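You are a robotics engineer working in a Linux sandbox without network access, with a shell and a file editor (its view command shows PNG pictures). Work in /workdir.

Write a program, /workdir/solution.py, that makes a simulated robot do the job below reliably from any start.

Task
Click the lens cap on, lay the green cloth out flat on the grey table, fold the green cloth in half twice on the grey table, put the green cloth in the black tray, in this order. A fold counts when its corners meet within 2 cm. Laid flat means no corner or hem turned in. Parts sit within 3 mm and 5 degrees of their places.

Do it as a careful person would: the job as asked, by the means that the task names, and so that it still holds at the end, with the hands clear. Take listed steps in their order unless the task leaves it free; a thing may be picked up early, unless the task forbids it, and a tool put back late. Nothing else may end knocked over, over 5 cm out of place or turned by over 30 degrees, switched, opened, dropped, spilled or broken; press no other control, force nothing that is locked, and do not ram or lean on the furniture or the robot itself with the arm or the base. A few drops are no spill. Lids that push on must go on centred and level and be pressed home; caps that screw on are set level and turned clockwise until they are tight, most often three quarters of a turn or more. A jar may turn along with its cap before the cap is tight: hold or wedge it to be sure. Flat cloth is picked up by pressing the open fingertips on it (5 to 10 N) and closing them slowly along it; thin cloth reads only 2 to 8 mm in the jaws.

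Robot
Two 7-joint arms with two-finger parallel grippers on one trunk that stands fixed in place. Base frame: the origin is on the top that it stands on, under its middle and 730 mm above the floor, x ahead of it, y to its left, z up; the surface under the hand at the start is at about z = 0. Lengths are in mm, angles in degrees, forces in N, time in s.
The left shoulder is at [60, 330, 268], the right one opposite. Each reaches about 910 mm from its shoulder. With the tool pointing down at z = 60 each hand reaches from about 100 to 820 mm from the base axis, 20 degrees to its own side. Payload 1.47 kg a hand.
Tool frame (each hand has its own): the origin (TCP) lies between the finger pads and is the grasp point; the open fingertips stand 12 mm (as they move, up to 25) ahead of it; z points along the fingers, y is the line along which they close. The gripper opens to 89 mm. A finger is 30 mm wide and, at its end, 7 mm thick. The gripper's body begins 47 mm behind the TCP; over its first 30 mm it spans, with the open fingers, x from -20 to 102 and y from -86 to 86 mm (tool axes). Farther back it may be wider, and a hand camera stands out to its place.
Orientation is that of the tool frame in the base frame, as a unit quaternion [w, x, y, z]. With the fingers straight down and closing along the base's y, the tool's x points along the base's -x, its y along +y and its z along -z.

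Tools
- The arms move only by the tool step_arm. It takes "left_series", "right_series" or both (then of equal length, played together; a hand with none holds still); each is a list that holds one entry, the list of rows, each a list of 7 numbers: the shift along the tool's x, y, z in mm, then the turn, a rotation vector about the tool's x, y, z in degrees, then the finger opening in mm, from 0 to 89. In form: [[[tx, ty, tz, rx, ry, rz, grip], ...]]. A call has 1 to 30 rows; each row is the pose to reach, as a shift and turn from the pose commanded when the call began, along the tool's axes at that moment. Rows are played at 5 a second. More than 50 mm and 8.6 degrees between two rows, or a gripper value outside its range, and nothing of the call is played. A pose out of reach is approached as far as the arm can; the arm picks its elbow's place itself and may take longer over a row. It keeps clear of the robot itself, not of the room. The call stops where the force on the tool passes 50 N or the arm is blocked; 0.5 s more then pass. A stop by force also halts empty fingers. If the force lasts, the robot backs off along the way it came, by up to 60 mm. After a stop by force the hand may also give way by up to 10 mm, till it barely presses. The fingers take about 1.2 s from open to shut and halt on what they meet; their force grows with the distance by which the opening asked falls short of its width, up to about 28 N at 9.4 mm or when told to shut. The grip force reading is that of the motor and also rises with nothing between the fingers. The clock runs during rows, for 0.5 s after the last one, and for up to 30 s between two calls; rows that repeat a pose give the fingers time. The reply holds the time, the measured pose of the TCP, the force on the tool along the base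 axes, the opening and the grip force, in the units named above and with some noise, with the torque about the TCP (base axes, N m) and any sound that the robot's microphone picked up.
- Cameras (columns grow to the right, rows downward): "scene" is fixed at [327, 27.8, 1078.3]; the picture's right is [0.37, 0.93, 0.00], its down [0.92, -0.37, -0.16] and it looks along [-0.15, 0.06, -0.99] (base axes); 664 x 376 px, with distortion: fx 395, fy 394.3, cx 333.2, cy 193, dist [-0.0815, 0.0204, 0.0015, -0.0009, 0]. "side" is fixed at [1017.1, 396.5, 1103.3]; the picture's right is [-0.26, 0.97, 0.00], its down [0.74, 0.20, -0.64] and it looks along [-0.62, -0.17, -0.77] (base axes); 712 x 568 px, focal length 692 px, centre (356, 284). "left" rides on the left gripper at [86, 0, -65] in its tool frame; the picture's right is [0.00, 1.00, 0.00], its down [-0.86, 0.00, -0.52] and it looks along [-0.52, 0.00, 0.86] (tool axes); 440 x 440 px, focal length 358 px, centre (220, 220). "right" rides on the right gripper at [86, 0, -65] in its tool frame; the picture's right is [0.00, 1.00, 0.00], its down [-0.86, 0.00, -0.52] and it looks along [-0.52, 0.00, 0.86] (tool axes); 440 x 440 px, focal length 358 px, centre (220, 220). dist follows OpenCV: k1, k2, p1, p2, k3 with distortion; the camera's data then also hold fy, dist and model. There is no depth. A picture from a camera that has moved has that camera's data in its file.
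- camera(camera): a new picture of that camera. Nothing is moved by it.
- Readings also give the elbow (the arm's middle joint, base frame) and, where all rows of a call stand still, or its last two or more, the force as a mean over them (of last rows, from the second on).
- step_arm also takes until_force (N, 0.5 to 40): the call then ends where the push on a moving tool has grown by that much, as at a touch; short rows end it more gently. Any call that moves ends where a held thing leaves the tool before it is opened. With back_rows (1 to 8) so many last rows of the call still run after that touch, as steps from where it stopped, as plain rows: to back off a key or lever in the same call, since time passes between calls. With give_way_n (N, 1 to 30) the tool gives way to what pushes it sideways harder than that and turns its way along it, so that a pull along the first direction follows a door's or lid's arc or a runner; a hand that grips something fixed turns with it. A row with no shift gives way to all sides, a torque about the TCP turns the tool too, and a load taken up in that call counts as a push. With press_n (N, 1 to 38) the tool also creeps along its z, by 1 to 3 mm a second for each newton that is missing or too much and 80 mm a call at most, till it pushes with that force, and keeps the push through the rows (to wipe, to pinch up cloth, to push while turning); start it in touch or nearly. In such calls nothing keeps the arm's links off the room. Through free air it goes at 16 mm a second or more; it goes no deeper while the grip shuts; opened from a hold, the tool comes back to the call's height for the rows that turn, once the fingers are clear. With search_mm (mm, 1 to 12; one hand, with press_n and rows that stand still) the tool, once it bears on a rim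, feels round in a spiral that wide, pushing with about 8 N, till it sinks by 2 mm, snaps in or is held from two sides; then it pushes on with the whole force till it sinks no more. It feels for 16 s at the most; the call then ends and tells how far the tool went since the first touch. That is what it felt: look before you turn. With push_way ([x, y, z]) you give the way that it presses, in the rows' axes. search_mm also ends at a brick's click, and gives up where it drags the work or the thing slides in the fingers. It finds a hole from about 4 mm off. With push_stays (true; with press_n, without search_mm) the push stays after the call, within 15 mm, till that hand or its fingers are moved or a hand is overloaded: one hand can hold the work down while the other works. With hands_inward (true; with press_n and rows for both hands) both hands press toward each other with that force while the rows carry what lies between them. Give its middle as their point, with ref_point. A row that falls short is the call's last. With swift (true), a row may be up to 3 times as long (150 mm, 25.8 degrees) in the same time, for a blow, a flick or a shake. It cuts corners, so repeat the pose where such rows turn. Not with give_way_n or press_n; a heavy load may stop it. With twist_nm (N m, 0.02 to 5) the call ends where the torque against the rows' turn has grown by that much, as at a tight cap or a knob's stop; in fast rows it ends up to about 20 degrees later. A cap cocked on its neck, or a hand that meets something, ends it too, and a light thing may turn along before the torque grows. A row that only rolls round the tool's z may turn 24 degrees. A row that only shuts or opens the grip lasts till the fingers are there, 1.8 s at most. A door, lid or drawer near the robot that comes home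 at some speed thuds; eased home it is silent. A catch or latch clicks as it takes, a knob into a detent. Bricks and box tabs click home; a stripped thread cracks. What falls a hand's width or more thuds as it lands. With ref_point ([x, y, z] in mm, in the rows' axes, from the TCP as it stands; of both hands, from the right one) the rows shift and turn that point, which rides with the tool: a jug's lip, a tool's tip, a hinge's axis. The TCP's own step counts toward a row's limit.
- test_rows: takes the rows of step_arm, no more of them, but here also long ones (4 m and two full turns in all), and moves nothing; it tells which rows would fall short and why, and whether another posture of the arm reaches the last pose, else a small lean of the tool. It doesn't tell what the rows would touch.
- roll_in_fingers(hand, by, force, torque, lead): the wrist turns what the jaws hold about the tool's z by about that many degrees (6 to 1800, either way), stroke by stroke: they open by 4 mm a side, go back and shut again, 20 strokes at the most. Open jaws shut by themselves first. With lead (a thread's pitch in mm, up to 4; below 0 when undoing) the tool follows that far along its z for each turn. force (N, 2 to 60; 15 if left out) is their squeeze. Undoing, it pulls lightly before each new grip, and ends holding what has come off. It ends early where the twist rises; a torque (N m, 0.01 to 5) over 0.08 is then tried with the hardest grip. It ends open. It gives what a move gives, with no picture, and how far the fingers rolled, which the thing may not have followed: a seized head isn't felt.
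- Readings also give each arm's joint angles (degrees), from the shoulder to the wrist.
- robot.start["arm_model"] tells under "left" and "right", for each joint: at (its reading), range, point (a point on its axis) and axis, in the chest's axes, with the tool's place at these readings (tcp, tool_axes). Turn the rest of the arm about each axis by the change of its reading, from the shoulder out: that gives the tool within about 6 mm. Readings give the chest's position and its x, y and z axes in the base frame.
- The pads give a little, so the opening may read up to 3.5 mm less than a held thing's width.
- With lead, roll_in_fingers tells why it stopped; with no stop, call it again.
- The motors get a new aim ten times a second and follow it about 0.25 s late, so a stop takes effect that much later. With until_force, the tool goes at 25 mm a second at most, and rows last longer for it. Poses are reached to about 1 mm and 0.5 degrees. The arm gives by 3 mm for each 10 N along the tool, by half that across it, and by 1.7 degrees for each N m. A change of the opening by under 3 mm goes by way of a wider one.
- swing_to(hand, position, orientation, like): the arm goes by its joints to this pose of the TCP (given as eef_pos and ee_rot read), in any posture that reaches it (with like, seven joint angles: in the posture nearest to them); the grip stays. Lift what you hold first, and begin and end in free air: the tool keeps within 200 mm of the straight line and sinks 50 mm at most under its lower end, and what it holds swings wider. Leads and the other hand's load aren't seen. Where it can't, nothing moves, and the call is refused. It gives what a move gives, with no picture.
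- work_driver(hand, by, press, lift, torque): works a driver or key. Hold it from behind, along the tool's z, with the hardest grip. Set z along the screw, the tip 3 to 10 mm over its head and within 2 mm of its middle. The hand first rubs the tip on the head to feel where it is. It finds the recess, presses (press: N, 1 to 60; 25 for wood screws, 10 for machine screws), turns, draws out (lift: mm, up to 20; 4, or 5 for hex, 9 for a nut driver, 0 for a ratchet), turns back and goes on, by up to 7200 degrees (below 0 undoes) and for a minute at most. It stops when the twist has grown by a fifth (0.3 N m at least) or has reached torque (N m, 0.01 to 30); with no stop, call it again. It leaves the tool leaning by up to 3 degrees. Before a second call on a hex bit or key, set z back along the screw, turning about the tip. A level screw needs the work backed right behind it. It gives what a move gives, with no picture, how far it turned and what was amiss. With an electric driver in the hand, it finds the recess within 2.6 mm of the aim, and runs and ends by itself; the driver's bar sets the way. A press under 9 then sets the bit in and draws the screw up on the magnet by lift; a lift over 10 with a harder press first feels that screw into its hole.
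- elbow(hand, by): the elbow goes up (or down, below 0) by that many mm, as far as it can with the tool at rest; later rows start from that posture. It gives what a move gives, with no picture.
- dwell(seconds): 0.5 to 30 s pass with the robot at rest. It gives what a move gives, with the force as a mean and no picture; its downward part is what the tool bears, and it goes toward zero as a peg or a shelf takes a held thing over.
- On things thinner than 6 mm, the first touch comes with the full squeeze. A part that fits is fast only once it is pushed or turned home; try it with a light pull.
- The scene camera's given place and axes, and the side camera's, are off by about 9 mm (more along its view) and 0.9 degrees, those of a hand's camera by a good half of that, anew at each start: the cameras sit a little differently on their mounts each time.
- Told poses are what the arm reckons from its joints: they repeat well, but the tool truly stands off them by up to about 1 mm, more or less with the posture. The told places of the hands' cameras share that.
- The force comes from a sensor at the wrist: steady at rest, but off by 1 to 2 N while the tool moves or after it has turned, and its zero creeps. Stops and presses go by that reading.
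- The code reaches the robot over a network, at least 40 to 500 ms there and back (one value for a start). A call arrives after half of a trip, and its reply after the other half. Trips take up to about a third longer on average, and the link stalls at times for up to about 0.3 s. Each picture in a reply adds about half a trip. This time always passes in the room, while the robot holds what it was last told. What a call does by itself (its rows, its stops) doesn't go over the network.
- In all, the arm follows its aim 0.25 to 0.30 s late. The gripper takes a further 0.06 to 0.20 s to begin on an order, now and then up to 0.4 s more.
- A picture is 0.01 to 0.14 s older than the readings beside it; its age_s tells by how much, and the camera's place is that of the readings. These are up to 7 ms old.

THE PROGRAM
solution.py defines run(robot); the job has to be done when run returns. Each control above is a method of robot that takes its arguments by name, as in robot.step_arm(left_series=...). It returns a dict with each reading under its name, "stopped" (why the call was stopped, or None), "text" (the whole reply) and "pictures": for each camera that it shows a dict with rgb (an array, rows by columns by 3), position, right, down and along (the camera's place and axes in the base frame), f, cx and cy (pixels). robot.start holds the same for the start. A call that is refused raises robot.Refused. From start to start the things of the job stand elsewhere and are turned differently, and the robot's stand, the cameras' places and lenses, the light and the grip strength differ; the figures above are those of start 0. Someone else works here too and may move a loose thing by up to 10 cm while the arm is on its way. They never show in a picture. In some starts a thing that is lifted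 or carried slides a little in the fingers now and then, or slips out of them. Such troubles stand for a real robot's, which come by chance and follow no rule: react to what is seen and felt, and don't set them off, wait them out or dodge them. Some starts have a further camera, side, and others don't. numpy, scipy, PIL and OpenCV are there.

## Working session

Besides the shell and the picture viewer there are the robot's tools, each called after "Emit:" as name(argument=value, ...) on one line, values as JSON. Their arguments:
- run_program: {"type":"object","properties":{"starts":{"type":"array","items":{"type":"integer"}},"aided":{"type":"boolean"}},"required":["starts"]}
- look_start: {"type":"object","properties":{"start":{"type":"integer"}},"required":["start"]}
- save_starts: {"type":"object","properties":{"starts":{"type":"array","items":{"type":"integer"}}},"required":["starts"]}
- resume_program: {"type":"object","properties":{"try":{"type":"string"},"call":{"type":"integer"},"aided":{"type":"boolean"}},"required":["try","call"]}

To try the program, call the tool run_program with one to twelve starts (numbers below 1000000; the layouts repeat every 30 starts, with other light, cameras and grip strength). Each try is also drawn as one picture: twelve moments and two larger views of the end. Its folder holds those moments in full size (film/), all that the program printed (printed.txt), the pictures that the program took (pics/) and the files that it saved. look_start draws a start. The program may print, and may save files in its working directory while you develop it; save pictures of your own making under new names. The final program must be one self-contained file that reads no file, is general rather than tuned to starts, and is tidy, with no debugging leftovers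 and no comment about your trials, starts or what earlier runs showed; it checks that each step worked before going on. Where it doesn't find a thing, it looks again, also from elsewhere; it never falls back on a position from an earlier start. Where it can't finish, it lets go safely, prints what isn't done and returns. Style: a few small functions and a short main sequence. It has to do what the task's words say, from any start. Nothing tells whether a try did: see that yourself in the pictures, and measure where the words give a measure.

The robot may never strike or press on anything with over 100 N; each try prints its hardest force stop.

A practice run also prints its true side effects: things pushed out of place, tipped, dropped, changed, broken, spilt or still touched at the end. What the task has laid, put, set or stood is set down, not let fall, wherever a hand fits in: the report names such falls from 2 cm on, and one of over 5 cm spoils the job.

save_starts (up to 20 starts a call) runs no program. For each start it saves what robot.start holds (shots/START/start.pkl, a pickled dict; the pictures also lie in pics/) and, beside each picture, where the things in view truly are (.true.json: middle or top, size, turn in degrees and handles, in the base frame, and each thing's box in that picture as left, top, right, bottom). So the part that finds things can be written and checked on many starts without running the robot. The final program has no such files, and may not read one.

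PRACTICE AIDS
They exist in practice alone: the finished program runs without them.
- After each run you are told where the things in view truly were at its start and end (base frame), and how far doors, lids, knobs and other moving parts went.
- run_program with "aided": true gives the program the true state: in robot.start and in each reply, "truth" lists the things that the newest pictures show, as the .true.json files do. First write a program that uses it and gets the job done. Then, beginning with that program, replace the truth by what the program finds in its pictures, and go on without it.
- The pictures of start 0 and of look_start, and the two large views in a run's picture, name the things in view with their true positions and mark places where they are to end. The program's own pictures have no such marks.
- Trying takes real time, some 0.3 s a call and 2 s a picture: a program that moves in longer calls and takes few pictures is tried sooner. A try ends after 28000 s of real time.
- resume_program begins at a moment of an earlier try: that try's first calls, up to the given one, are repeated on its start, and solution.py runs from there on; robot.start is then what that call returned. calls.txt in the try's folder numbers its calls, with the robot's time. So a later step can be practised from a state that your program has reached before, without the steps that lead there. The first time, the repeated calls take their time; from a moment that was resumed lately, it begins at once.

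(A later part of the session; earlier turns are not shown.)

```bash
cd /workdir && cat src/e_cloth.py
```

```text
# ---------------------------------------------------------------- handling the cloth

ALONG = {LEFT: aim(-90), RIGHT: aim(-90)}                   # the fingers close along the line
ACROSS = {LEFT: aim(0, 15), RIGHT: aim(0)}                  # or across it,
LEANING_APART = {LEFT: aim(0, -10), RIGHT: aim(0, 18)}      # also where they have to come close together
OVER_TRAY = {LEFT: aim(0, -18), RIGHT: aim(0, 10)}          # and near the right shoulder


class Hold(namedtuple("Hold", "middle line span stance opening", defaults=(ALONG, NIP))):
    """A level line with a hand at each end, the left one ahead; `stance` is each hand's turn from the line."""

    def poses(self, height, middle=None, roll=0.0, grip=None):
        """The poses that have the fingertips on the line, taken to that height and middle."""
        middle = self.middle if middle is None else np.array(middle)
        frame = Rotation.from_euler("ZX", [self.line, roll], degrees=True)
        return {hand: Pose(at(middle + SIDE[hand] * self.span / 2 * unit(self.line), height)
                           - (frame * turn).apply([0, 0, TIP]), frame * turn, grip)
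                for hand, turn in self.stance.items()}

    def shifted(self, rig, shift=(0, 0), up=0.0, apart=0.0, grip=None):
        """The poses that the hands have now, shifted."""
        return {hand: Pose(rig.place(hand) + at(shift + SIDE[hand] * apart / 2 * unit(self.line), up), grip=grip)
                for hand in self.stance}


def hold_between(left, right):
    return Hold((left + right) / 2, bearing(left - right), length(left - right))


def single_hold(rig, hand, point, closing, opening=NIP):
    """One hand's hold on a point, with the fingers closing that way."""
    facing = rig.facing(point, hand)
    return Hold(point, facing + wrap(closing - 90 - facing, 180), 0, {hand: aim(0)}, opening)


def in_reach(rig, hold):
    return all(255 < length(pose.place[:2] - rig.shoulder[hand]) < REACH for hand, pose in hold.poses(0).items())


def make_way(rig, hand):
    """Take the other hand out of the way."""
    if hand == LEFT:
        rig.swing(RIGHT, rig.rest)
    else:
        rig.swing(LEFT, Pose(at(rig.shoulder[LEFT] + (400, -100), 300), aim(0)))


def drawn_back(opening):
    """How much less far the fingertips reach with that opening than shut."""
    return 12.5 * (opening / OPEN) ** 3


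def press_on(rig, hold):
    """Press the open fingertips on the cloth; gives the height that they came to."""
    require(rig.move(hold.poses(110, grip=hold.opening)), "the hands can't get over the cloth")
    rig.move(hold.poses(12 - drawn_back(hold.opening)), step=30)
    require(not rig.state["stopped"], "the hands met something over the cloth")
    for rows in (5, 3, 3):
        rig.move(hold.shifted(rig), least=rows, press_n=7)
        if max(map(rig.load, hold.stance)) < -3.5:
            break
    return np.mean([rig.place(hand)[2] for hand in hold.stance]) - TIP


def carry(rig, *waypoints, step=36.0):
    """Move with the cloth in hand, and make sure that it is still there."""
    require(rig.move(*waypoints, step=step) and all(map(rig.holds, waypoints[0])), "the cloth didn't come along")


def pinch(rig, hold):
    """Close the pressed fingertips slowly along the cloth, and lift it a little; gives the new hold."""
    slack = np.clip(hold.span - 160, 0, hold.opening - 6) if hold.stance is ALONG else 0
    press_on(rig, hold)
    rig.move(hold.shifted(rig, apart=-slack, grip=SHUT), least=6, press_n=7)
    rig.move(hold.shifted(rig), least=2, press_n=3)
    carry(rig, hold.shifted(rig, up=30), step=15)
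    return hold._replace(span=hold.span - slack)


def slide(rig, hold, pivot, goal, turn=0.0):
    """Slide the cloth under the fingertips, so that its point `pivot` comes to `goal` while it turns by `turn`."""
    shift = goal + (hold.middle - pivot) @ axes(turn) - hold.middle
    shift *= 1 + 1.5 / max(length(shift), 3)        # the arms give a little
    height = press_on(rig, hold)
    rig.move(*(hold._replace(line=hold.line + t * turn).poses(height, hold.middle + t * t * shift)
               for t in np.linspace(0, 1, 2 + int(abs(turn) / 7.5))[1:]), step=16, press_n=7)


def clamp(rig, room, hem, widest=OPEN):
    """Take a side that juts over the table's edge near its ends, with one finger of each hand under all layers.

    Gives the hold. If the right fingers stay more than `widest` apart, they have the hem edgewise and let it go.
    """
    (right, _), (left, _) = hem
    inset, stance = (25, ACROSS) if left - right > 280 else (10, LEANING_APART)
    right, left = right + 25, left - inset
    hold = Hold(np.array([(right + left) / 2, room.edge]), 0, max(left - right, 120), stance)
    flap = room.edge - hem[:, 1].mean()

    def lower_finger_at(inward, height, opening):
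        inward, height = (inward, height) + (opening / 2, -drawn_back(opening)) @ axes(SCOOP)
        return hold.poses(height, hold.middle + (0, inward), SCOOP, opening)

    rig.rise()
    rig.move(hold.poses(110, hold.middle, 10, 88), lower_finger_at(-18 - flap, 14, 88))
    require(rig.move(lower_finger_at(-8 - flap, -20, 88), lower_finger_at(9 - flap, -33, 88), step=25),
            "the fingers don't get under the hem")
    PEEK(rig, 'under')
    rig.move(lower_finger_at(-10, -18, 88), lower_finger_at(-8.5, 0, 72),
             *(lower_finger_at(-7, 7.5, opening) for opening in (54, 36, 18, SHUT)), least=4)
    PEEK(rig, 'clamped', 1)
    LOG('gaps', rig.gap(LEFT), rig.gap(RIGHT), 'F', *(rig.frame.apply(rig.state[h + '_wrist_force']).round() for h in HANDS))
    if not all(map(rig.holds, HANDS)) or rig.gap(RIGHT) > widest:
        rig.move(hold.poses(18, hold.middle - (0, 22), 12, 36), hold.poses(70, hold.middle - (0, 28)), least=4)
        raise Setback("the hem is not flat in the fingers")
    return hold


def let_hem_fall(rig, hold, way):
    """Open the leading fingers, so that the clamped hem tips over along `way`, and pat it flat."""
    above, on_bend = (hold.shifted(rig, -3 * unit(way), up, grip=4) for up in (40, -4))
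    rig.move(hold.shifted(rig, 14 * unit(way), 1, grip=30), hold.shifted(rig, 24 * unit(way), 45), least=4)
    PEEK(rig, 'prepat')
    rig.move(above, on_bend, least=3)
    rig.move(hold.shifted(rig), least=5, press_n=5)
    rig.move(above)
    PEEK(rig, 'patted')


def lay_diagonally(rig, room, hand):
    """Lay the cloth that hangs from one hand down across the free part of the table."""
    middle = room.free_patch()
    end, way, hang = (middle + (120, 105), 39, 380) if hand == LEFT else (middle + (-60, 100), 90, 260)
    hold, start = Hold(end, way, 0, {hand: ALONG[hand]}), end - (hang + 25) * unit(way)
    carry(rig, hold.poses(330, rig.place(hand)[:2]), hold.poses(hang + 60, start))
    carry(rig, hold.poses(hang + 20, start), hold.poses(hang - 12, start + 45 * unit(way)), hold.poses(15), step=26)
    rig.move(hold.shifted(rig, 15 * unit(way), grip=60), least=4)
    rig.rise()


def lift_taut(rig, room, hold):
    """Lift the pinched cloth and draw it taut in the air, along the table; gives the new hold."""
    shift = room.free_patch() - (0, 30) - hold.middle
    carry(rig, *(hold._replace(line=(1 - t) * hold.line).poses(170 + 180 * t ** 0.5, hold.middle + t * shift)
                 for t in np.linspace(0.05, 1, 5)))
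    hold = hold._replace(middle=hold.middle + shift, line=0)
    rig.move(hold._replace(span=min(hold.span + 150, 390)).poses(350), until_force=2)
    span = length(rig.place(LEFT) - rig.place(RIGHT))
    LOG('span', round(hold.span), round(span), 'gaps', rig.gap(LEFT), rig.gap(RIGHT))
    return hold._replace(span=span - 5)


def draw_in(rig, room, hold, end, height, roll=0.0):
    """Lower the hanging cloth beside the table and draw it in over the edge."""
    x, beside = min(end[0], room.end - 180), room.edge - 30
    carry(rig, hold.poses(370, (x, beside), -25), hold.poses(150, (x, beside), -10),
          hold.poses(70, (x, beside + 50), roll), hold.poses(height + 13, end - (0, 45), roll),
          hold.poses(height, end, roll), step=32)


def set_down(rig, room):
    """After a setback: lay down what the hands still hold of the cloth, and open them."""
    holding = [hand for hand in HANDS if rig.holds(hand) and rig.place(hand)[2] > 70][:1]
    rig.move({hand: Pose(grip=36) for hand in HANDS if hand not in holding})
    rig.rise()
    for hand in holding:
        make_way(rig, hand)
        lay_diagonally(rig, room, hand)


# ---------------------------------------------------------------- spreading the cloth

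def pinch_point(cloth, room, near, closing, spare):
    """The point closest to `near` where both fingertips land on cloth that lies firm, with some to spare."""
    points = near + grid((-90, -90), (91, 91), 0, 2)[..., :2].reshape(-1, 2)
    points = points[(cloth.cover(points) > 0.5) & (room.off_lens(points, (134, 40), closing) > 2)]
    for offset in np.linspace(-1, 1, 5) * (NIP / 2 + spare):
        tip = points[:, None] + np.c_[np.full(15, offset), np.linspace(-14, 14, 15)] @ axes(closing)
        firm = (room.margin(tip) > -5) | (room.off_tray(tip) < 0)
        points = points[((cloth.cover(tip) * firm).mean(1) > 0.62) & (abs(room.off_tray(tip) + 5).min(1) > 12)]
    return points[np.argmin(length(points - near))] if len(points) else None


def hold_at_ends(rig, cloth, room, start, end, spare):
    """The hold near two places of the outline; None if the hands can't take it."""
    line = wrap(bearing(end - start) - 35, 180) + 35
    right, left = (pinch_point(cloth, room, place, line, spare) for place in sorted((start, end), key=unit(line).dot))
    if left is None or right is None:
        return None
    hold = hold_between(left, right)
    return hold if hold.span > 165 and in_reach(rig, hold) else None


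def hems(cloth, held_side):
    """(merit, start, end) of the stretches of the outline that look like a free hem, best first."""
    choices = []
    for first, last in permutations(cloth.bends, 2):
        points = cloth.stretch(first, last)
        chord = points[-1] - points[0]
        share, outward = length(chord) / CLOTH, unit(bearing(chord) - 90)
        worse, better = sorted([cloth.bends[first], cloth.bends[last]])
        wholeness = np.interp(share, (0.64, 0.92, 0.97), (0.64, 0.92, 0.97 + 1.2 * cloth.spread ** 3))
        crookedness = abs((points - points[0]) @ outward).max() / 40
        merit = wholeness + better + 0.6 * worse - crookedness - 0.7 * (outward @ held_side > 0.8)
        if 0.64 < share < 1.08 and merit > 0.7:
            choices.append((merit, points[0], points[-1]))
    return sorted(choices, key=lambda choice: -choice[0])[:12]


def far_pairs(cloth, held_side, random):
    """(0, one, other) of the outline's tips that lie far apart and look most like free corners, best first."""
    def merit(pair):
        ends = cloth.outline[list(pair)]
        return (length(ends[1] - ends[0]) / CLOTH + 0.3 * sum(map(cloth.bends.get, pair))
                - (ends.mean(0) - cloth.middle) @ held_side / 160 + random.uniform(0, 0.15))

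    tips = list(cloth.bends)
    tips = [tips[k] for k in cv2.convexHull(cloth.outline[tips].astype(np.float32), returnPoints=False)[:, 0]]
    return [(0, *cloth.outline[list(pair)]) for pair in sorted(combinations(tips, 2), key=merit, reverse=True)[:12]]


def corner_hold(rig, cloth, room, held_side, spare, random):
    """The left hand's hold on what looks most like a free corner."""
    def merit(index):
        arm = cloth.outline[index] - cloth.middle
        return cloth.bends[index] + (length(arm) - arm @ held_side) / 400 + random.uniform(0, 0.15)

    for index in sorted(cloth.bends, key=merit, reverse=True):
        corner = cloth.outline[index]
        inward = cloth.outline[length(cloth.outline - corner) < 50].mean(0) - corner
        point = pinch_point(cloth, room, corner, bearing(inward) + 90, spare)
        if point is not None and in_reach(rig, hold := single_hold(rig, LEFT, point, bearing(inward) + 90)):
            return hold
    raise Setback("the cloth offers no hold")


def hang_by_tips(rig, room, hold):
    """Pinch the cloth up at two places, let the rest fall open and lay it down again."""
    hold = lift_taut(rig, room, pinch(rig, hold))
    depth = min(CLOTH, CLOTH ** 2 / (hold.span + 64))
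    draw_in(rig, room, hold, room.free_patch(max(hold.span + 64, CLOTH), depth, (60, 0)) + (0, depth / 2 - 30), 9)
    rig.move(hold.shifted(rig, apart=NIP - 6, grip=NIP), least=4)


def hang_by_hem(rig, room, hold, hem_middle, width):
    """Slide a hem over the table's edge, hang the cloth up by that width of it and lay it down again."""
    x, y = room.free_patch()
    jutting = np.array([x, room.edge - FLAP])
    slide(rig, hold, hem_middle, jutting, -hold.line)
    hold = clamp(rig, room, jutting + [(-width / 2, 0), (width / 2, 0)])
    carry(rig, hold.poses(110, jutting + (0, 70), 15), hold.poses(350, jutting + (0, 120), -10))
    draw_in(rig, room, hold, jutting + (0, CLOTH - 43), 16, -8)
    let_hem_fall(rig, hold, 90)
    slide(rig, hold._replace(middle=jutting + (0, CLOTH - 70), span=240), jutting - (0, 16), (x, y - CLOTH / 2))


def comb(rig, room, hold):
    """Slide the cloth out by its far side until the near side hangs down and falls open, and slide it back taut."""
    x, y = room.free_patch()
    slide(rig, hold, hold.middle, (x, room.edge + 140), -hold.line)
    rig.move(hold.shifted(rig, (0, y + CLOTH / 2 - 55 - room.edge - 140)), step=14, press_n=7)


def turn_round(rig, room, cloth, way):
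    """Turn the cloth under the fingertips until the side that faces `way` faces the table's edge."""
    turn = -hold_between(*cloth.side(way)[::-1]).line
    slide(rig, Hold(cloth.middle, 45 - turn / 2, 210), cloth.middle, room.free_patch(), turn)


def iron(rig, room, cloth, corner):
    """Turn a corner's tip out: one fingertip pins the cloth while the other wipes outward."""
    way, hand = bearing(corner - cloth.middle), LEFT if length(corner - rig.shoulder[LEFT]) > 280 else RIGHT
    hold = single_hold(rig, hand, corner - 60 * unit(way), way, 4)
    if room.off_lens(corner - 27 * unit(way), (150, 50), way) > 0 and in_reach(rig, hold):
        make_way(rig, hand)
        press_on(rig, hold)
        rig.move(hold.shifted(rig, 33 * unit(way), grip=70), least=14, press_n=7)
        rig.rise()


def finish_off(rig, room, cloth, moves):
    """Make the move, if any, that a nearly flat cloth needs after the moves so far; gives its name."""
    if room.margin(cloth.outline).min() <= -6 and moves[-1] != "slide":
        DEBUG(cloth, None, "slide")
        far = hold_between(*cloth.side(90))
        slide(rig, far._replace(middle=far.middle - 55 * unit(far.line + 90), span=220), far.middle,
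              room.free_patch() + (0, CLOTH / 2), -far.line)
        return "slide"
    turned_in = [corner for corner in cloth.quadrangle() if 9 <= length(cloth.outline - corner).min() < 26]
    if not turned_in or moves[-1] == "iron":
        return None
    if all(y < cloth.middle[1] for _, y in turned_in) and "turn" not in moves[-2:]:
        DEBUG(cloth, None, "turn")
        turn_round(rig, room, cloth, 180 if turned_in[0][0] > cloth.middle[0] else 0)
        return "turn"       # a creased tip belongs in the lower layer, where the upper one holds it down
    DEBUG(cloth, None, "iron")
    for corner in turned_in:
        iron(rig, room, cloth, corner)
    return "iron"


def use_hem(rig, room, cloth, moves, choices):
    """Make the move, if any, that a free hem allows without a pinch, which would crease the cloth; gives its name."""
    for merit, start, end in choices:
        way, width = bearing(end - start), length(end - start)
        hold = Hold((start + end) / 2 + 55 * unit(way + 90), wrap(way, 180), width - 110)
        whole = width > CLOTH - 25
        if merit < 1.6 or not in_reach(rig, hold):
            continue
        if abs(way) < 50 and (whole or width > CLOTH - 45 and cloth.spread > 0.72 and "hem" not in moves[-2:]):
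            DEBUG(cloth, hold, f"hem {merit:.2f} {length(end - start):.0f}")
            hang_by_hem(rig, room, hold, (start + end) / 2, CLOTH if whole else 3 * width - 2 * CLOTH - 10)
            return "hem"
        if whole and abs(way) > 160 and cloth.spread > 0.75 and "comb" not in moves[-3:]:
            DEBUG(cloth, hold, f"comb {merit:.2f} {length(end - start):.0f}")
            comb(rig, room, hold)
            return "comb"
    merit, start, end = choices[0]
    if merit > 2.4 and cloth.spread > 0.8 and 50 < abs(bearing(end - start)) < 125 and "turn" not in moves[-3:]:
        DEBUG(cloth, None, "turn")
        turn_round(rig, room, cloth, bearing(end - start) - 90)
        return "turn"
    return None


def spread_once(rig, room, cloth, moves, stuck, random):
    """Make the move that suits how the cloth lies after the moves so far; gives its name."""
    held_side = np.array({"corner": unit(39), "tips": (0, 1)}.get(moves[-1], (0, 0)))
    choices = hems(cloth, held_side) + far_pairs(cloth, held_side, random)
    if move := (cloth.spread > 0.93 and finish_off(rig, room, cloth, moves)
                or cloth.spread > 0.6 and use_hem(rig, room, cloth, moves, choices)):
        return move
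    spare = random.uniform(12, 30) if moves[-1] == "miss" else 9
    for merit, start, end in [] if stuck else choices:
        if hold := hold_at_ends(rig, cloth, room, start, end, spare):
            DEBUG(cloth, hold, f"tips {merit:.2f} {length(end - start):.0f}")
            hang_by_tips(rig, room, hold)
            return "tips"
    hold = corner_hold(rig, cloth, room, held_side, spare, random)
    DEBUG(cloth, hold, "corner")
    pinch(rig, hold)
    lay_diagonally(rig, room, LEFT)
    return "corner"


def lies_flat(room, cloth, ironed, leeway):
    """Whether the whole square lies on the table. A creased tip that has been ironed out still stands up a little."""
    whole = (0.96 * CLOTH, 1.05 * CLOTH)
    return (cloth.spread > 0.95 and cloth.is_rectangle(whole, whole, (12.5 if ironed else 9) + leeway)
            and room.margin(cloth.outline).min() > -6 - 3 * leeway)


def spread_cloth(rig, room):
    """Work on the cloth until it lies flat as a whole square; gives its outline."""
    random, moves, spreads, near_misses = np.random.default_rng(0), [None], [], 0
    for _ in range(ROUNDS):
        view = persist(3, park_tray, rig, room, recover=set_down)
        cloth = first_found(chain([view], lookouts(rig)), Cloth, "the cloth")
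        if cloth.spread > 0.9:
            cloth = Cloth(overview(rig, room))
        near_misses += cloth.spread > 0.95
        if lies_flat(room, cloth, moves[-1] == "iron", np.clip(near_misses - 6, 0, 4)):
            DEBUG(cloth, None, "flat")
            return cloth
        if rig.state["t"] > TMAX: break  # DEV
        spreads = [cloth.spread] if moves[-1] == "corner" else spreads + [cloth.spread]
        stuck = (moves[-1] == "tips" and cloth.spread < 0.3
                 or len(spreads) > 3 and max(spreads[-3:]) < min(spreads[-4] + 0.08, 0.8))
        try:
            moves.append(spread_once(rig, room, cloth, moves, stuck, random))
        except Setback as setback:
            print("Trying again:", setback)
            moves.append("miss")
            set_down(rig, room)
    DEBUG(Cloth(overview(rig, room)), None, "last")
    raise Setback("the cloth won't lie flat")


# ---------------------------------------------------------------- folding the cloth and putting it away

def line_up(rig, room, cloth, way, ends, goal):
    """Turn and slide the cloth until its side that faces `way` lies along the table's edge, its middle at `goal`.

    As a jutting hem droops, that side is reckoned from its `ends` in the cloth's frame. Gives the cloth and the side.
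    """
    for tolerance in (3, 3.5, 4, 5, 6):
        origin, frame = cloth.frame(way)
        hem, turn = origin + ends @ frame, wrap(-bearing((ends[1] - ends[0]) @ frame))
        LOG('edge', (hem - goal).round(1).tolist(), round(turn, 1))
        if abs(hem[:, 1] - goal[1]).max() < tolerance and abs(hem[:, 0].mean() - goal[0]) < 15:
            return cloth, hem
        if cloth.spread > 0.75:
            leading = 0.82 if goal[1] < hem[:, 1].mean() else 0.18
            hold = Hold(origin + leading * (hem.mean(0) - origin), -turn, 220)
        elif cloth.spread > 0.37:
            hold = Hold((origin + hem.mean(0)) / 2, 90 - turn, 210)
        else:
            hold = Hold((origin + hem.mean(0)) / 2 + 14 * unit(-135 - turn), 20 - turn, 0, {LEFT: ALONG[LEFT]}, 80)
        slide(rig, hold, hem.mean(0), goal, turn)
        cloth, way = Cloth(overview(rig, room), cloth.height), -90
        DEBUG(cloth, None, "fold-edge")
    raise Setback("the cloth won't come to the table's edge")


def take_side(rig, room, cloth, way, x, widest=OPEN):
    """Let the side that faces `way` jut over the edge at `x` and clamp it; gives the cloth, that side and the hold."""
    origin, frame = cloth.frame(way)
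    ends = (cloth.side(way) - origin) @ frame.T
    for flap, widest in ((FLAP, widest), (FLAP - 4, widest), (FLAP, OPEN), (FLAP + 4, OPEN)):
        cloth, hem = line_up(rig, room, cloth, way, ends, (x, room.edge - flap))
        try:
            return cloth, hem, clamp(rig, room, hem, widest)
        except Setback as setback:
            print("Trying again:", setback)
            cloth, way = Cloth(overview(rig, room), cloth.height), -90
            DEBUG(cloth, None, "fold-edge")
    raise Setback("the hem can't be gripped")


def fold(rig, room, cloth, way, x):
    """Bring the side that faces `way` over the table's edge at `x`, and lay it on the opposite one.

    The hem is lifted until the crease is at the middle, so that it doesn't drag the lower half along.
    """
    cloth, hem, hold = take_side(rig, room, cloth, way, x, widest=9.4)
    near, far = hold_between(*hem[::-1]), hold_between(*cloth.side(90))
    stroke = far.middle - near.middle - (0, 2 * (room.edge - near.middle[1]) + 2 * cloth.height - 2)
    LOG('fold', far.middle.round(1), round(far.line, 1), round(near.line, 1), round(far.span), round(near.span), stroke.round(1))
    arc = (0.1, 40, SCOOP), (0.33, 100, 15), (0.58, 138, 5), (0.75, 100, 0), (0.9, 52, -5), (1, 14 + cloth.height, -8)
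    carry(rig, *(hold._replace(line=t * (far.line + near.line)).poses(height, hold.middle + t * stroke, roll)
                 for t, height, roll in arc), step=16)
    PEEK(rig, 'down', 1); LOG('gaps', rig.gap(LEFT), rig.gap(RIGHT))
    let_hem_fall(rig, hold, 90)
    return Cloth(overview(rig, room), 2 * cloth.height + 1)


def fold_twice(rig, room, cloth):
    cloth = fold(rig, room, cloth, -90, room.folding_place(room.free_patch()[0], room.end - 165, 300))
    DEBUG(cloth, None, "fold1")
    require(cloth.is_rectangle((140, 162), (300, 326), 16), "the first fold is not even")
    cloth = fold(rig, room, cloth, 180, room.folding_place(room.end - 255, room.end - 225, 196))
    DEBUG(cloth, None, "fold2")
    require(cloth.is_rectangle((140, 168), (140, 168), 16), "the second fold is not even")
    return cloth


def put_in_tray(rig, room, cloth):
    """Lift the cloth by its four hems and lay it in the tray."""
    persist(3, park_tray, rig, room, recover=set_down)
    *_, hold = take_side(rig, room, cloth, 180, room.end - 258)
    carry(rig, hold.poses(60, hold.middle + (0, 25), 15), hold.poses(175, hold.middle + (0, 110)), step=20)
    hold = hold._replace(line=room.tray[2], stance=OVER_TRAY)
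    middle, inward = room.tray[:2] + 32 * unit(hold.line), unit(hold.line + 90)
    carry(rig, hold.poses(175, middle + 75 * inward), step=22)
    PEEK(rig, 'hung'); LOG('gaps', rig.gap(LEFT), rig.gap(RIGHT))
    carry(rig, *(hold.poses(height, middle + along * inward, roll) for height, along, roll in
                 ((140, 75, 0), (112, 55, 0), (48, -8, 5), (TRAY_FLOOR + 14, -38, 10))), step=14)
    PEEK(rig, 'laid')
    let_hem_fall(rig, hold, hold.line - 90)
    cloth = Cloth(overview(rig, room, wide=True), 10)
    DEBUG(cloth, None, "tray")
    require(cloth.is_rectangle((128, 176), (140, 176), 11) and room.off_tray(cloth.outline).max() < 0,
            "the cloth doesn't lie neatly in the tray")
```

```bash
cd /workdir && cat src/a_rig.py src/c_room.py
```

```text
"""Cap the lens, then spread the green cloth, fold it twice and put it in the tray.

The tray takes up the part of the table that both hands reach, so it is slid aside for the
work on the cloth and slid back at the end. Everything is seen with the left hand's camera.

Places are in the table frame: the base frame turned about z until x runs along the table's
long edge, toward the end with the tray. Lengths are in mm, angles in degrees.
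"""
from collections import namedtuple
from itertools import chain, combinations, permutations

import cv2
import numpy as np
from scipy import ndimage, optimize
from scipy.spatial.transform import Rotation, Slerp

LEFT, RIGHT = HANDS = ("left", "right")
SIDE = {LEFT: 1, RIGHT: -1}
OPEN, SHUT = 89.0, 0.0
TIP = 24.5                                      # shut fingertips ahead of the TCP
CAMERA_PLACE = np.array([86.0, 0.0, -65.0])     # in the tool frame
MOUNT_PLAY = np.array([4, 4, 8, 0.4, 0.4, 0.4])  # usual shift and turn of the camera on its mount
OVERHEAD = 600.0                                # height of the camera for an overview
REACH = 705.0                                   # from the shoulder, with the tool upright
CLOTH = 312.0                                   # side of the square cloth
NIP = 32.0                                      # opening with which cloth is pinched up
FLAP = 24.0                                     # how far a hem juts over the table's edge to be gripped
SCOOP = 28.0                                    # lean of the fingers that go under it
TRAY, TRAY_HEIGHT, TRAY_FLOOR = np.array([274.0, 234.0]), 30.0, 4.0
CAP_PROFILE = ((26.5, 0), (27.5, 2), (27.5, 14), (26.5, 16))        # (radius, height)
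LENS_RADIUS, LENS_HEIGHT = 28.0, 54.0
RING_RADIUS, RING_HEIGHT = 27.2, 46.0           # the bright ring round the lens
SEAT = 52.0                                     # height of the cap's rim when it is home
HOVER = 74.0                                    # and when it is carried

Pose = namedtuple("Pose", "place turn grip", defaults=(None, None, None))


class Setback(Exception):
    """A step did not work out."""


def require(condition, otherwise):
    if not condition:
        raise Setback(otherwise)


# ---------------------------------------------------------------- geometry

def unit(angle):
    return np.array([np.cos(np.radians(angle)), np.sin(np.radians(angle))])


def axes(angle):
    return np.array([unit(angle), unit(angle + 90)])


def bearing(vector):
    return np.degrees(np.arctan2(vector[1], vector[0]))


def length(vectors):
    return np.linalg.norm(vectors, axis=-1)


def wrap(angle, period=360.0):
    return (angle + period / 2) % period - period / 2


def at(point, height):
    return np.array([point[0], point[1], height], float)


def grid(low, high, height=0.0, pitch=1.0):
    """Points of a level plane, as an array indexed [y, x]."""
    x, y = np.meshgrid(np.arange(low[0], high[0], pitch), np.arange(low[1], high[1], pitch))
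    return np.stack([x, y, np.full(x.shape, height)], -1)


def circle(radius, angles):
    return np.c_[radius * unit(angles).T, np.zeros(len(angles))]


def outside(offsets, size, yaw=0.0):
    """How far offsets from a rectangle's middle lie outside it; below zero within it."""
    beyond = abs(offsets @ axes(yaw).T) - np.divide(size, 2)
    return length(np.maximum(beyond, 0)) + np.minimum(beyond.max(-1), 0)


def aim(heading, lean=0.0):
    """Tool pointing down, its camera on the side `heading`, the fingers swung that way by `lean`."""
    return Rotation.from_euler("ZYX", [heading, -lean, 180], degrees=True)


def viewpoint(target, distance, heading, slant=0.0):
    """The pose that shows `target` clear of the fingers, the line of sight swung by `slant` to `heading`."""
    turn = aim(heading, 19 + slant)
    return Pose(target - aim(heading, slant).apply([0, 0, distance]) - turn.apply(CAMERA_PLACE), turn)


# ---------------------------------------------------------------- the robot

class Rig:
    """The robot and its newest readings, in the table frame."""

    def __init__(self, robot):
        self.robot = robot
        self.state = dict(robot.start)
        self.grip = {hand: min(OPEN, self.gap(hand)) for hand in HANDS}
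        self.camera_error = np.zeros(6)         # shift and turn of the camera on its mount
        self.clicks = 0                         # heard so far
        self.use_frame(0.0)

    def use_frame(self, yaw):
        self.frame = Rotation.from_euler("z", -yaw, degrees=True)
        self.ahead = wrap(-yaw)
        self.shoulder = {hand: self.frame.apply([60, SIDE[hand] * 330, 0])[:2] for hand in HANDS}
        self.rest = Pose(at(self.shoulder[RIGHT] + 330 * unit(self.ahead), 300), aim(self.ahead))

    def call(self, tool, **arguments):
        try:
            reply = getattr(self.robot, tool)(**arguments)
        except self.robot.Refused as refusal:
            raise Setback(f"{tool} was refused: {refusal}") from refusal
        self.state.update(reply)
        self.clicks += any("snap" in line for line in reply["text"].splitlines() if line.startswith("heard"))
        return reply

    def place(self, hand):
        return self.frame.apply(self.state[hand + "_eef_pos"])

    def turn(self, hand):
        return self.frame * Rotation.from_quat(np.roll(self.state[hand + "_ee_rot"], -1))

    def gap(self, hand):
        return self.state[hand + "_finger_gap"]

    def load(self, hand):
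        return -self.state[hand + "_wrist_force"][2]

    def holds(self, hand):
        return self.gap(hand) > (1.0 if self.grip[hand] == SHUT else self.grip[hand] + 8)

    def facing(self, point, hand=LEFT):
        return self.ahead + wrap(bearing(point[:2] - self.shoulder[hand]) - self.ahead)

    def view(self, picture):
        return View(picture, self.frame, self.camera_error)

    def look(self):
        return self.view(self.call("camera", camera=LEFT)["pictures"][LEFT])

    def series(self, waypoints):
        """The rows for waypoints, each of which gives a Pose by hand."""
        series = {}
        for hand in waypoints[0]:
            place, back = self.place(hand), self.turn(hand).inv()
            series[hand + "_series"] = [[
                np.r_[back.apply(pose.place - place), (back * pose.turn).as_rotvec(degrees=True),
                      np.clip(pose.grip, SHUT, OPEN)].tolist() for pose in (poses[hand] for poses in waypoints)]]
        return series

    def sample(self, waypoints, step, least):
        """Cut the ways between waypoints into steps. What a Pose leaves out stays as it was."""
        last = {hand: Pose(self.place(hand), self.turn(hand), self.grip[hand]) for hand in waypoints[0]}
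        for poses in waypoints:
            goal = {hand: Pose(*(old if new is None else new for old, new in zip(last[hand], poses[hand])))
                    for hand in poses}
            shift = {hand: goal[hand].place - last[hand].place for hand in poses}
            spin = {hand: (last[hand].turn.inv() * goal[hand].turn).as_rotvec() for hand in poses}
            count = np.ceil(max(max(least, length(shift[hand]) / step, np.degrees(length(spin[hand])) / 7.8)
                                for hand in poses))
            for t in np.arange(1, count + 1) / count:
                yield {hand: Pose(last[hand].place + t * shift[hand],
                                  last[hand].turn * Rotation.from_rotvec(t * spin[hand]),
                                  (1 - t) * last[hand].grip + t * goal[hand].grip) for hand in poses}
            last = goal

    def move(self, *waypoints, step=45.0, least=1, **options):
        """Take the hands through the waypoints together; tells whether they arrived."""
        while True:
            steps = list(self.sample(waypoints, step, least))
            steps, waypoints, step, least = steps[:30], steps[30:], 49.0, 1
            stopped = self.call("step_arm", **self.series(steps), **options)["stopped"]
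            self.grip.update({hand: pose.grip for hand, pose in steps[-1].items()})
            if stopped or not waypoints:
                return not stopped and all(length(self.place(hand) - pose.place) < 8
                                           for hand, pose in steps[-1].items())

    def go(self, hand, *poses, **options):
        return self.move(*({hand: pose} for pose in poses), **options)

    def can_go(self, hand, *poses):
        return "fall short" not in self.call("test_rows", **self.series([{hand: pose} for pose in poses]))["text"]

    def rise(self, height=130.0, hands=HANDS):
        for _ in range(3):
            if low := {hand: Pose(at(self.place(hand), height)) for hand in hands if self.place(hand)[2] < height - 8}:
                self.move(low)

    def swing(self, hand, pose):
        """Go to a pose in free air, if possible by the joints, ending elbow up with the wrist mid-range."""
        back = self.frame.inv()
        facing = self.facing(pose.place, hand) - self.ahead
        if length(self.place(hand) - pose.place) < 3:
            return
        try:
            self.call("swing_to", hand=hand, position=back.apply(pose.place).tolist(),
                      orientation=np.roll((back * pose.turn).as_quat(), 1).tolist(),
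                      like=[float(-SIDE[hand] * facing), -20.0, 0.0, 120.0, 0.0, 80.0, 0.0])
        except Setback:
            require(self.go(hand, pose), f"the {hand} hand is held up")


# ---------------------------------------------------------------- the table and what stands on it

class Room:
    """What is known of the table and the things on it."""

    def __init__(self, edge, end, tray):
        self.edge, self.end = edge, end     # y of the long edge, x of the end
        self.tray = self.tray_home = tray
        self.lens = None

    def margin(self, points):
        """How far points lie inside the table's edge and end."""
        return np.minimum(points[..., 1] - self.edge, self.end - points[..., 0])

    def off_tray(self, points):
        return outside(points - self.tray[:2], TRAY, self.tray[2])

    def off_lens(self, middles, size, yaw=0.0):
        """How far rectangles with those middles keep off the lens."""
        return outside(self.lens[:2] - middles, size, yaw) - LENS_RADIUS

    def lens_shift(self):
        """The small shift that takes the lens out of the corner that the cloth needs; zero if it is clear of it."""
        corner = np.array([self.end - CLOTH / 2, self.edge + CLOTH / 2])
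        return max([np.zeros(2)] + [40 * unit(way) for way in (90, 135, 180)],
                   key=lambda shift: min(self.off_lens(corner - shift, (CLOTH, CLOTH)), 22))

    def free_patch(self, width=CLOTH, depth=CLOTH, hands=(0, 40)):
        """The middle of a patch of that size clear of the tray and the edges and, larger by `hands`, of the lens."""
        middles = grid((self.end - 400, self.edge), (self.end - 160, self.edge + 300), 0, 3)[..., :2].reshape(-1, 2)
        clear = np.min([self.margin(middles + (width / 2, -depth / 2)),
                        (self.off_lens(middles, np.add((width, depth), hands)) - 10) / 2,
                        middles[:, 0] - width / 2 - (self.tray[0] + TRAY[0] / 2) - 15], 0)
        handy = length(middles - (self.end - 200, self.edge + depth / 2))
        return middles[np.argmax(np.minimum(clear, 10) - 0.02 * handy)]

    def folding_place(self, first, last, width):
        """The first x in that range where hands that take up `width` keep off the lens as they end a fold."""
        middles = np.linspace((first, self.edge + CLOTH - FLAP), (max(first, last), self.edge + CLOTH - FLAP))
        return middles[np.argmax(np.minimum(self.off_lens(middles, (width, 140)), 6)), 0]


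def lookouts(rig):
    """Overviews from one place after another in front of the left arm."""
    for turn, radius in ((10, 280), (-40, 280), (35, 300), (-20, 430), (-75, 300), (-10, 240)):
        heading = rig.ahead + turn
        rig.swing(LEFT, viewpoint(at(rig.shoulder[LEFT] + radius * unit(heading), 0), OVERHEAD, heading, -8))
        yield rig.look()


def first_found(views, find, what):
    for view in views:
        try:
            found = find(view)
        except Setback:
            continue
        if found is not None:
            return found
    raise Setback(f"{what} is nowhere to be seen")


def mount_error(frame, *marks):
    """The error of the camera's mount that makes views agree. Each mark is a list of (view, place seen)."""
    def misfit(guess):
        rays = [View(view.picture, frame, guess[:6]).project(at(place, seen[2])) - view.project(seen)
                for place, sightings in zip(guess[6:].reshape(-1, 2), marks) for view, seen in sightings]
        return np.r_[guess[:6] / MOUNT_PLAY, np.ravel(rays) / 0.3]

    fit = optimize.least_squares(misfit, np.r_[np.zeros(6), np.ravel([sightings[0][1][:2] for sightings in marks])])
    LOG('mount', fit.x.round(2), (0.3 * fit.fun[6:]).round(1))
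    require(abs(fit.fun).max() < 6, "the views don't agree")
    return fit.x[:6]


def explore(rig):
    """Look round: find the cloth, the table's corner beside it, the tray and the lens; calibrate the camera."""
    rig.use_frame(0.0)
    rig.camera_error = np.zeros(6)
    rig.swing(RIGHT, rig.rest)
    further = lookouts(rig)
    around = [next(further), next(further)]
    middle = first_found(chain(around[::-1], further), Cloth, "the cloth").middle
    above = []
    for turn in (-80, -15, 55):
        rig.go(LEFT, viewpoint(at(middle, 0), OVERHEAD, rig.facing(middle) + turn))
        above.append(rig.look())
    caps = ((view, find_cap(view, at(view.place, 0), 700)) for view in around + above)
    marks = [(view, at(Cloth(view).middle, 2)) for view in above], [pair for pair in caps if pair[1] is not None]
    rig.camera_error = mount_error(rig.frame, *filter(None, marks))
    yaw, edge, end = find_table([rig.view(view.picture) for view in above], middle)
    LOG('table', yaw, round(edge), round(end))
    rig.use_frame(yaw)
    view = rig.view(above[1].picture)
    room = Room(edge, end, find_tray(view, view.place))
    require(min(room.margin(np.array([room.tray[:2], *rig.shoulder.values()]))) > 0, "the table's edges are unclear")
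    return room


def overview(rig, room, wide=False):
    """Look down on the end of the table, if `wide` as far as the parked tray, with the right hand out of the way."""
    back, height = (325, OVERHEAD + 60) if wide else (225, OVERHEAD - 60)
    rig.rise(150)
    rig.swing(RIGHT, rig.rest)
    rig.swing(LEFT, viewpoint(np.array([room.end - back, room.edge + 150, 0]), height, -90))
    if rig.grip[LEFT] < 70:
        rig.go(LEFT, Pose(grip=OPEN))
    view = rig.look()
    if (cap := find_cap(view, at(room.lens, SEAT), 150)) is not None:
        room.lens = cap
    return view


def slide_tray(rig, room, route):
    """Take the tray by its near wall and slide it through the places (x, y, yaw) of the route."""
    def on_wall(tray, height=36.0):
        return Pose(at(tray[:2] + (-30, -TRAY[1] / 2 + 1) @ axes(tray[2]), height), aim(tray[2]))

    require(rig.go(RIGHT, on_wall(room.tray, 130)._replace(grip=30), on_wall(room.tray, 62))
            and rig.go(RIGHT, on_wall(room.tray), until_force=8), "the fingers don't get down to the tray's wall")
    rig.go(RIGHT, Pose(grip=SHUT))
    require(rig.holds(RIGHT), "the fingers missed the tray's wall")
    rig.go(RIGHT, *map(on_wall, route), step=25)
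    rig.go(RIGHT, Pose(grip=24))
    room.tray = find_tray(overview(rig, room, wide=True), route[-1])
    require(length(room.tray[:2] - route[-1][:2]) < 20 and abs(room.tray[2] - route[-1][2]) < 8,
            "the tray didn't come along")


def tray_lane(room):
    """The y along which the tray passes the lens."""
    return np.clip(room.lens[1] - TRAY[1] / 2 - LENS_RADIUS - 20, room.edge + 40, room.edge + 90)


def park_tray(rig, room):
    """Slide the tray out of the way, unless it is there; gives an overview."""
    view = overview(rig, room, wide=True)
    x, y, yaw = room.tray = find_tray(view, room.tray)
    stop, lane = room.end - 535, tray_lane(room)
    if -12 < x - stop < 20 and abs(y - lane) < 30 and abs(yaw) < 9:
        return view
    slide_tray(rig, room, np.array([(x, lane, yaw / 2), (max(x - 60, stop), lane, 0), (stop, lane, 0)]))
    return rig.look()


def return_tray(rig, room):
    view = overview(rig, room, wide=True)
    room.tray = find_tray(view, room.tray)
    require(room.off_tray(Cloth(view).middle) < 0, "the cloth lies in the tray's way")
    (x, _, yaw), lane = room.tray_home, tray_lane(room)
    slide_tray(rig, room, np.array([(x - 60, lane, 0), (x, lane, yaw / 2), room.tray_home]))
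```

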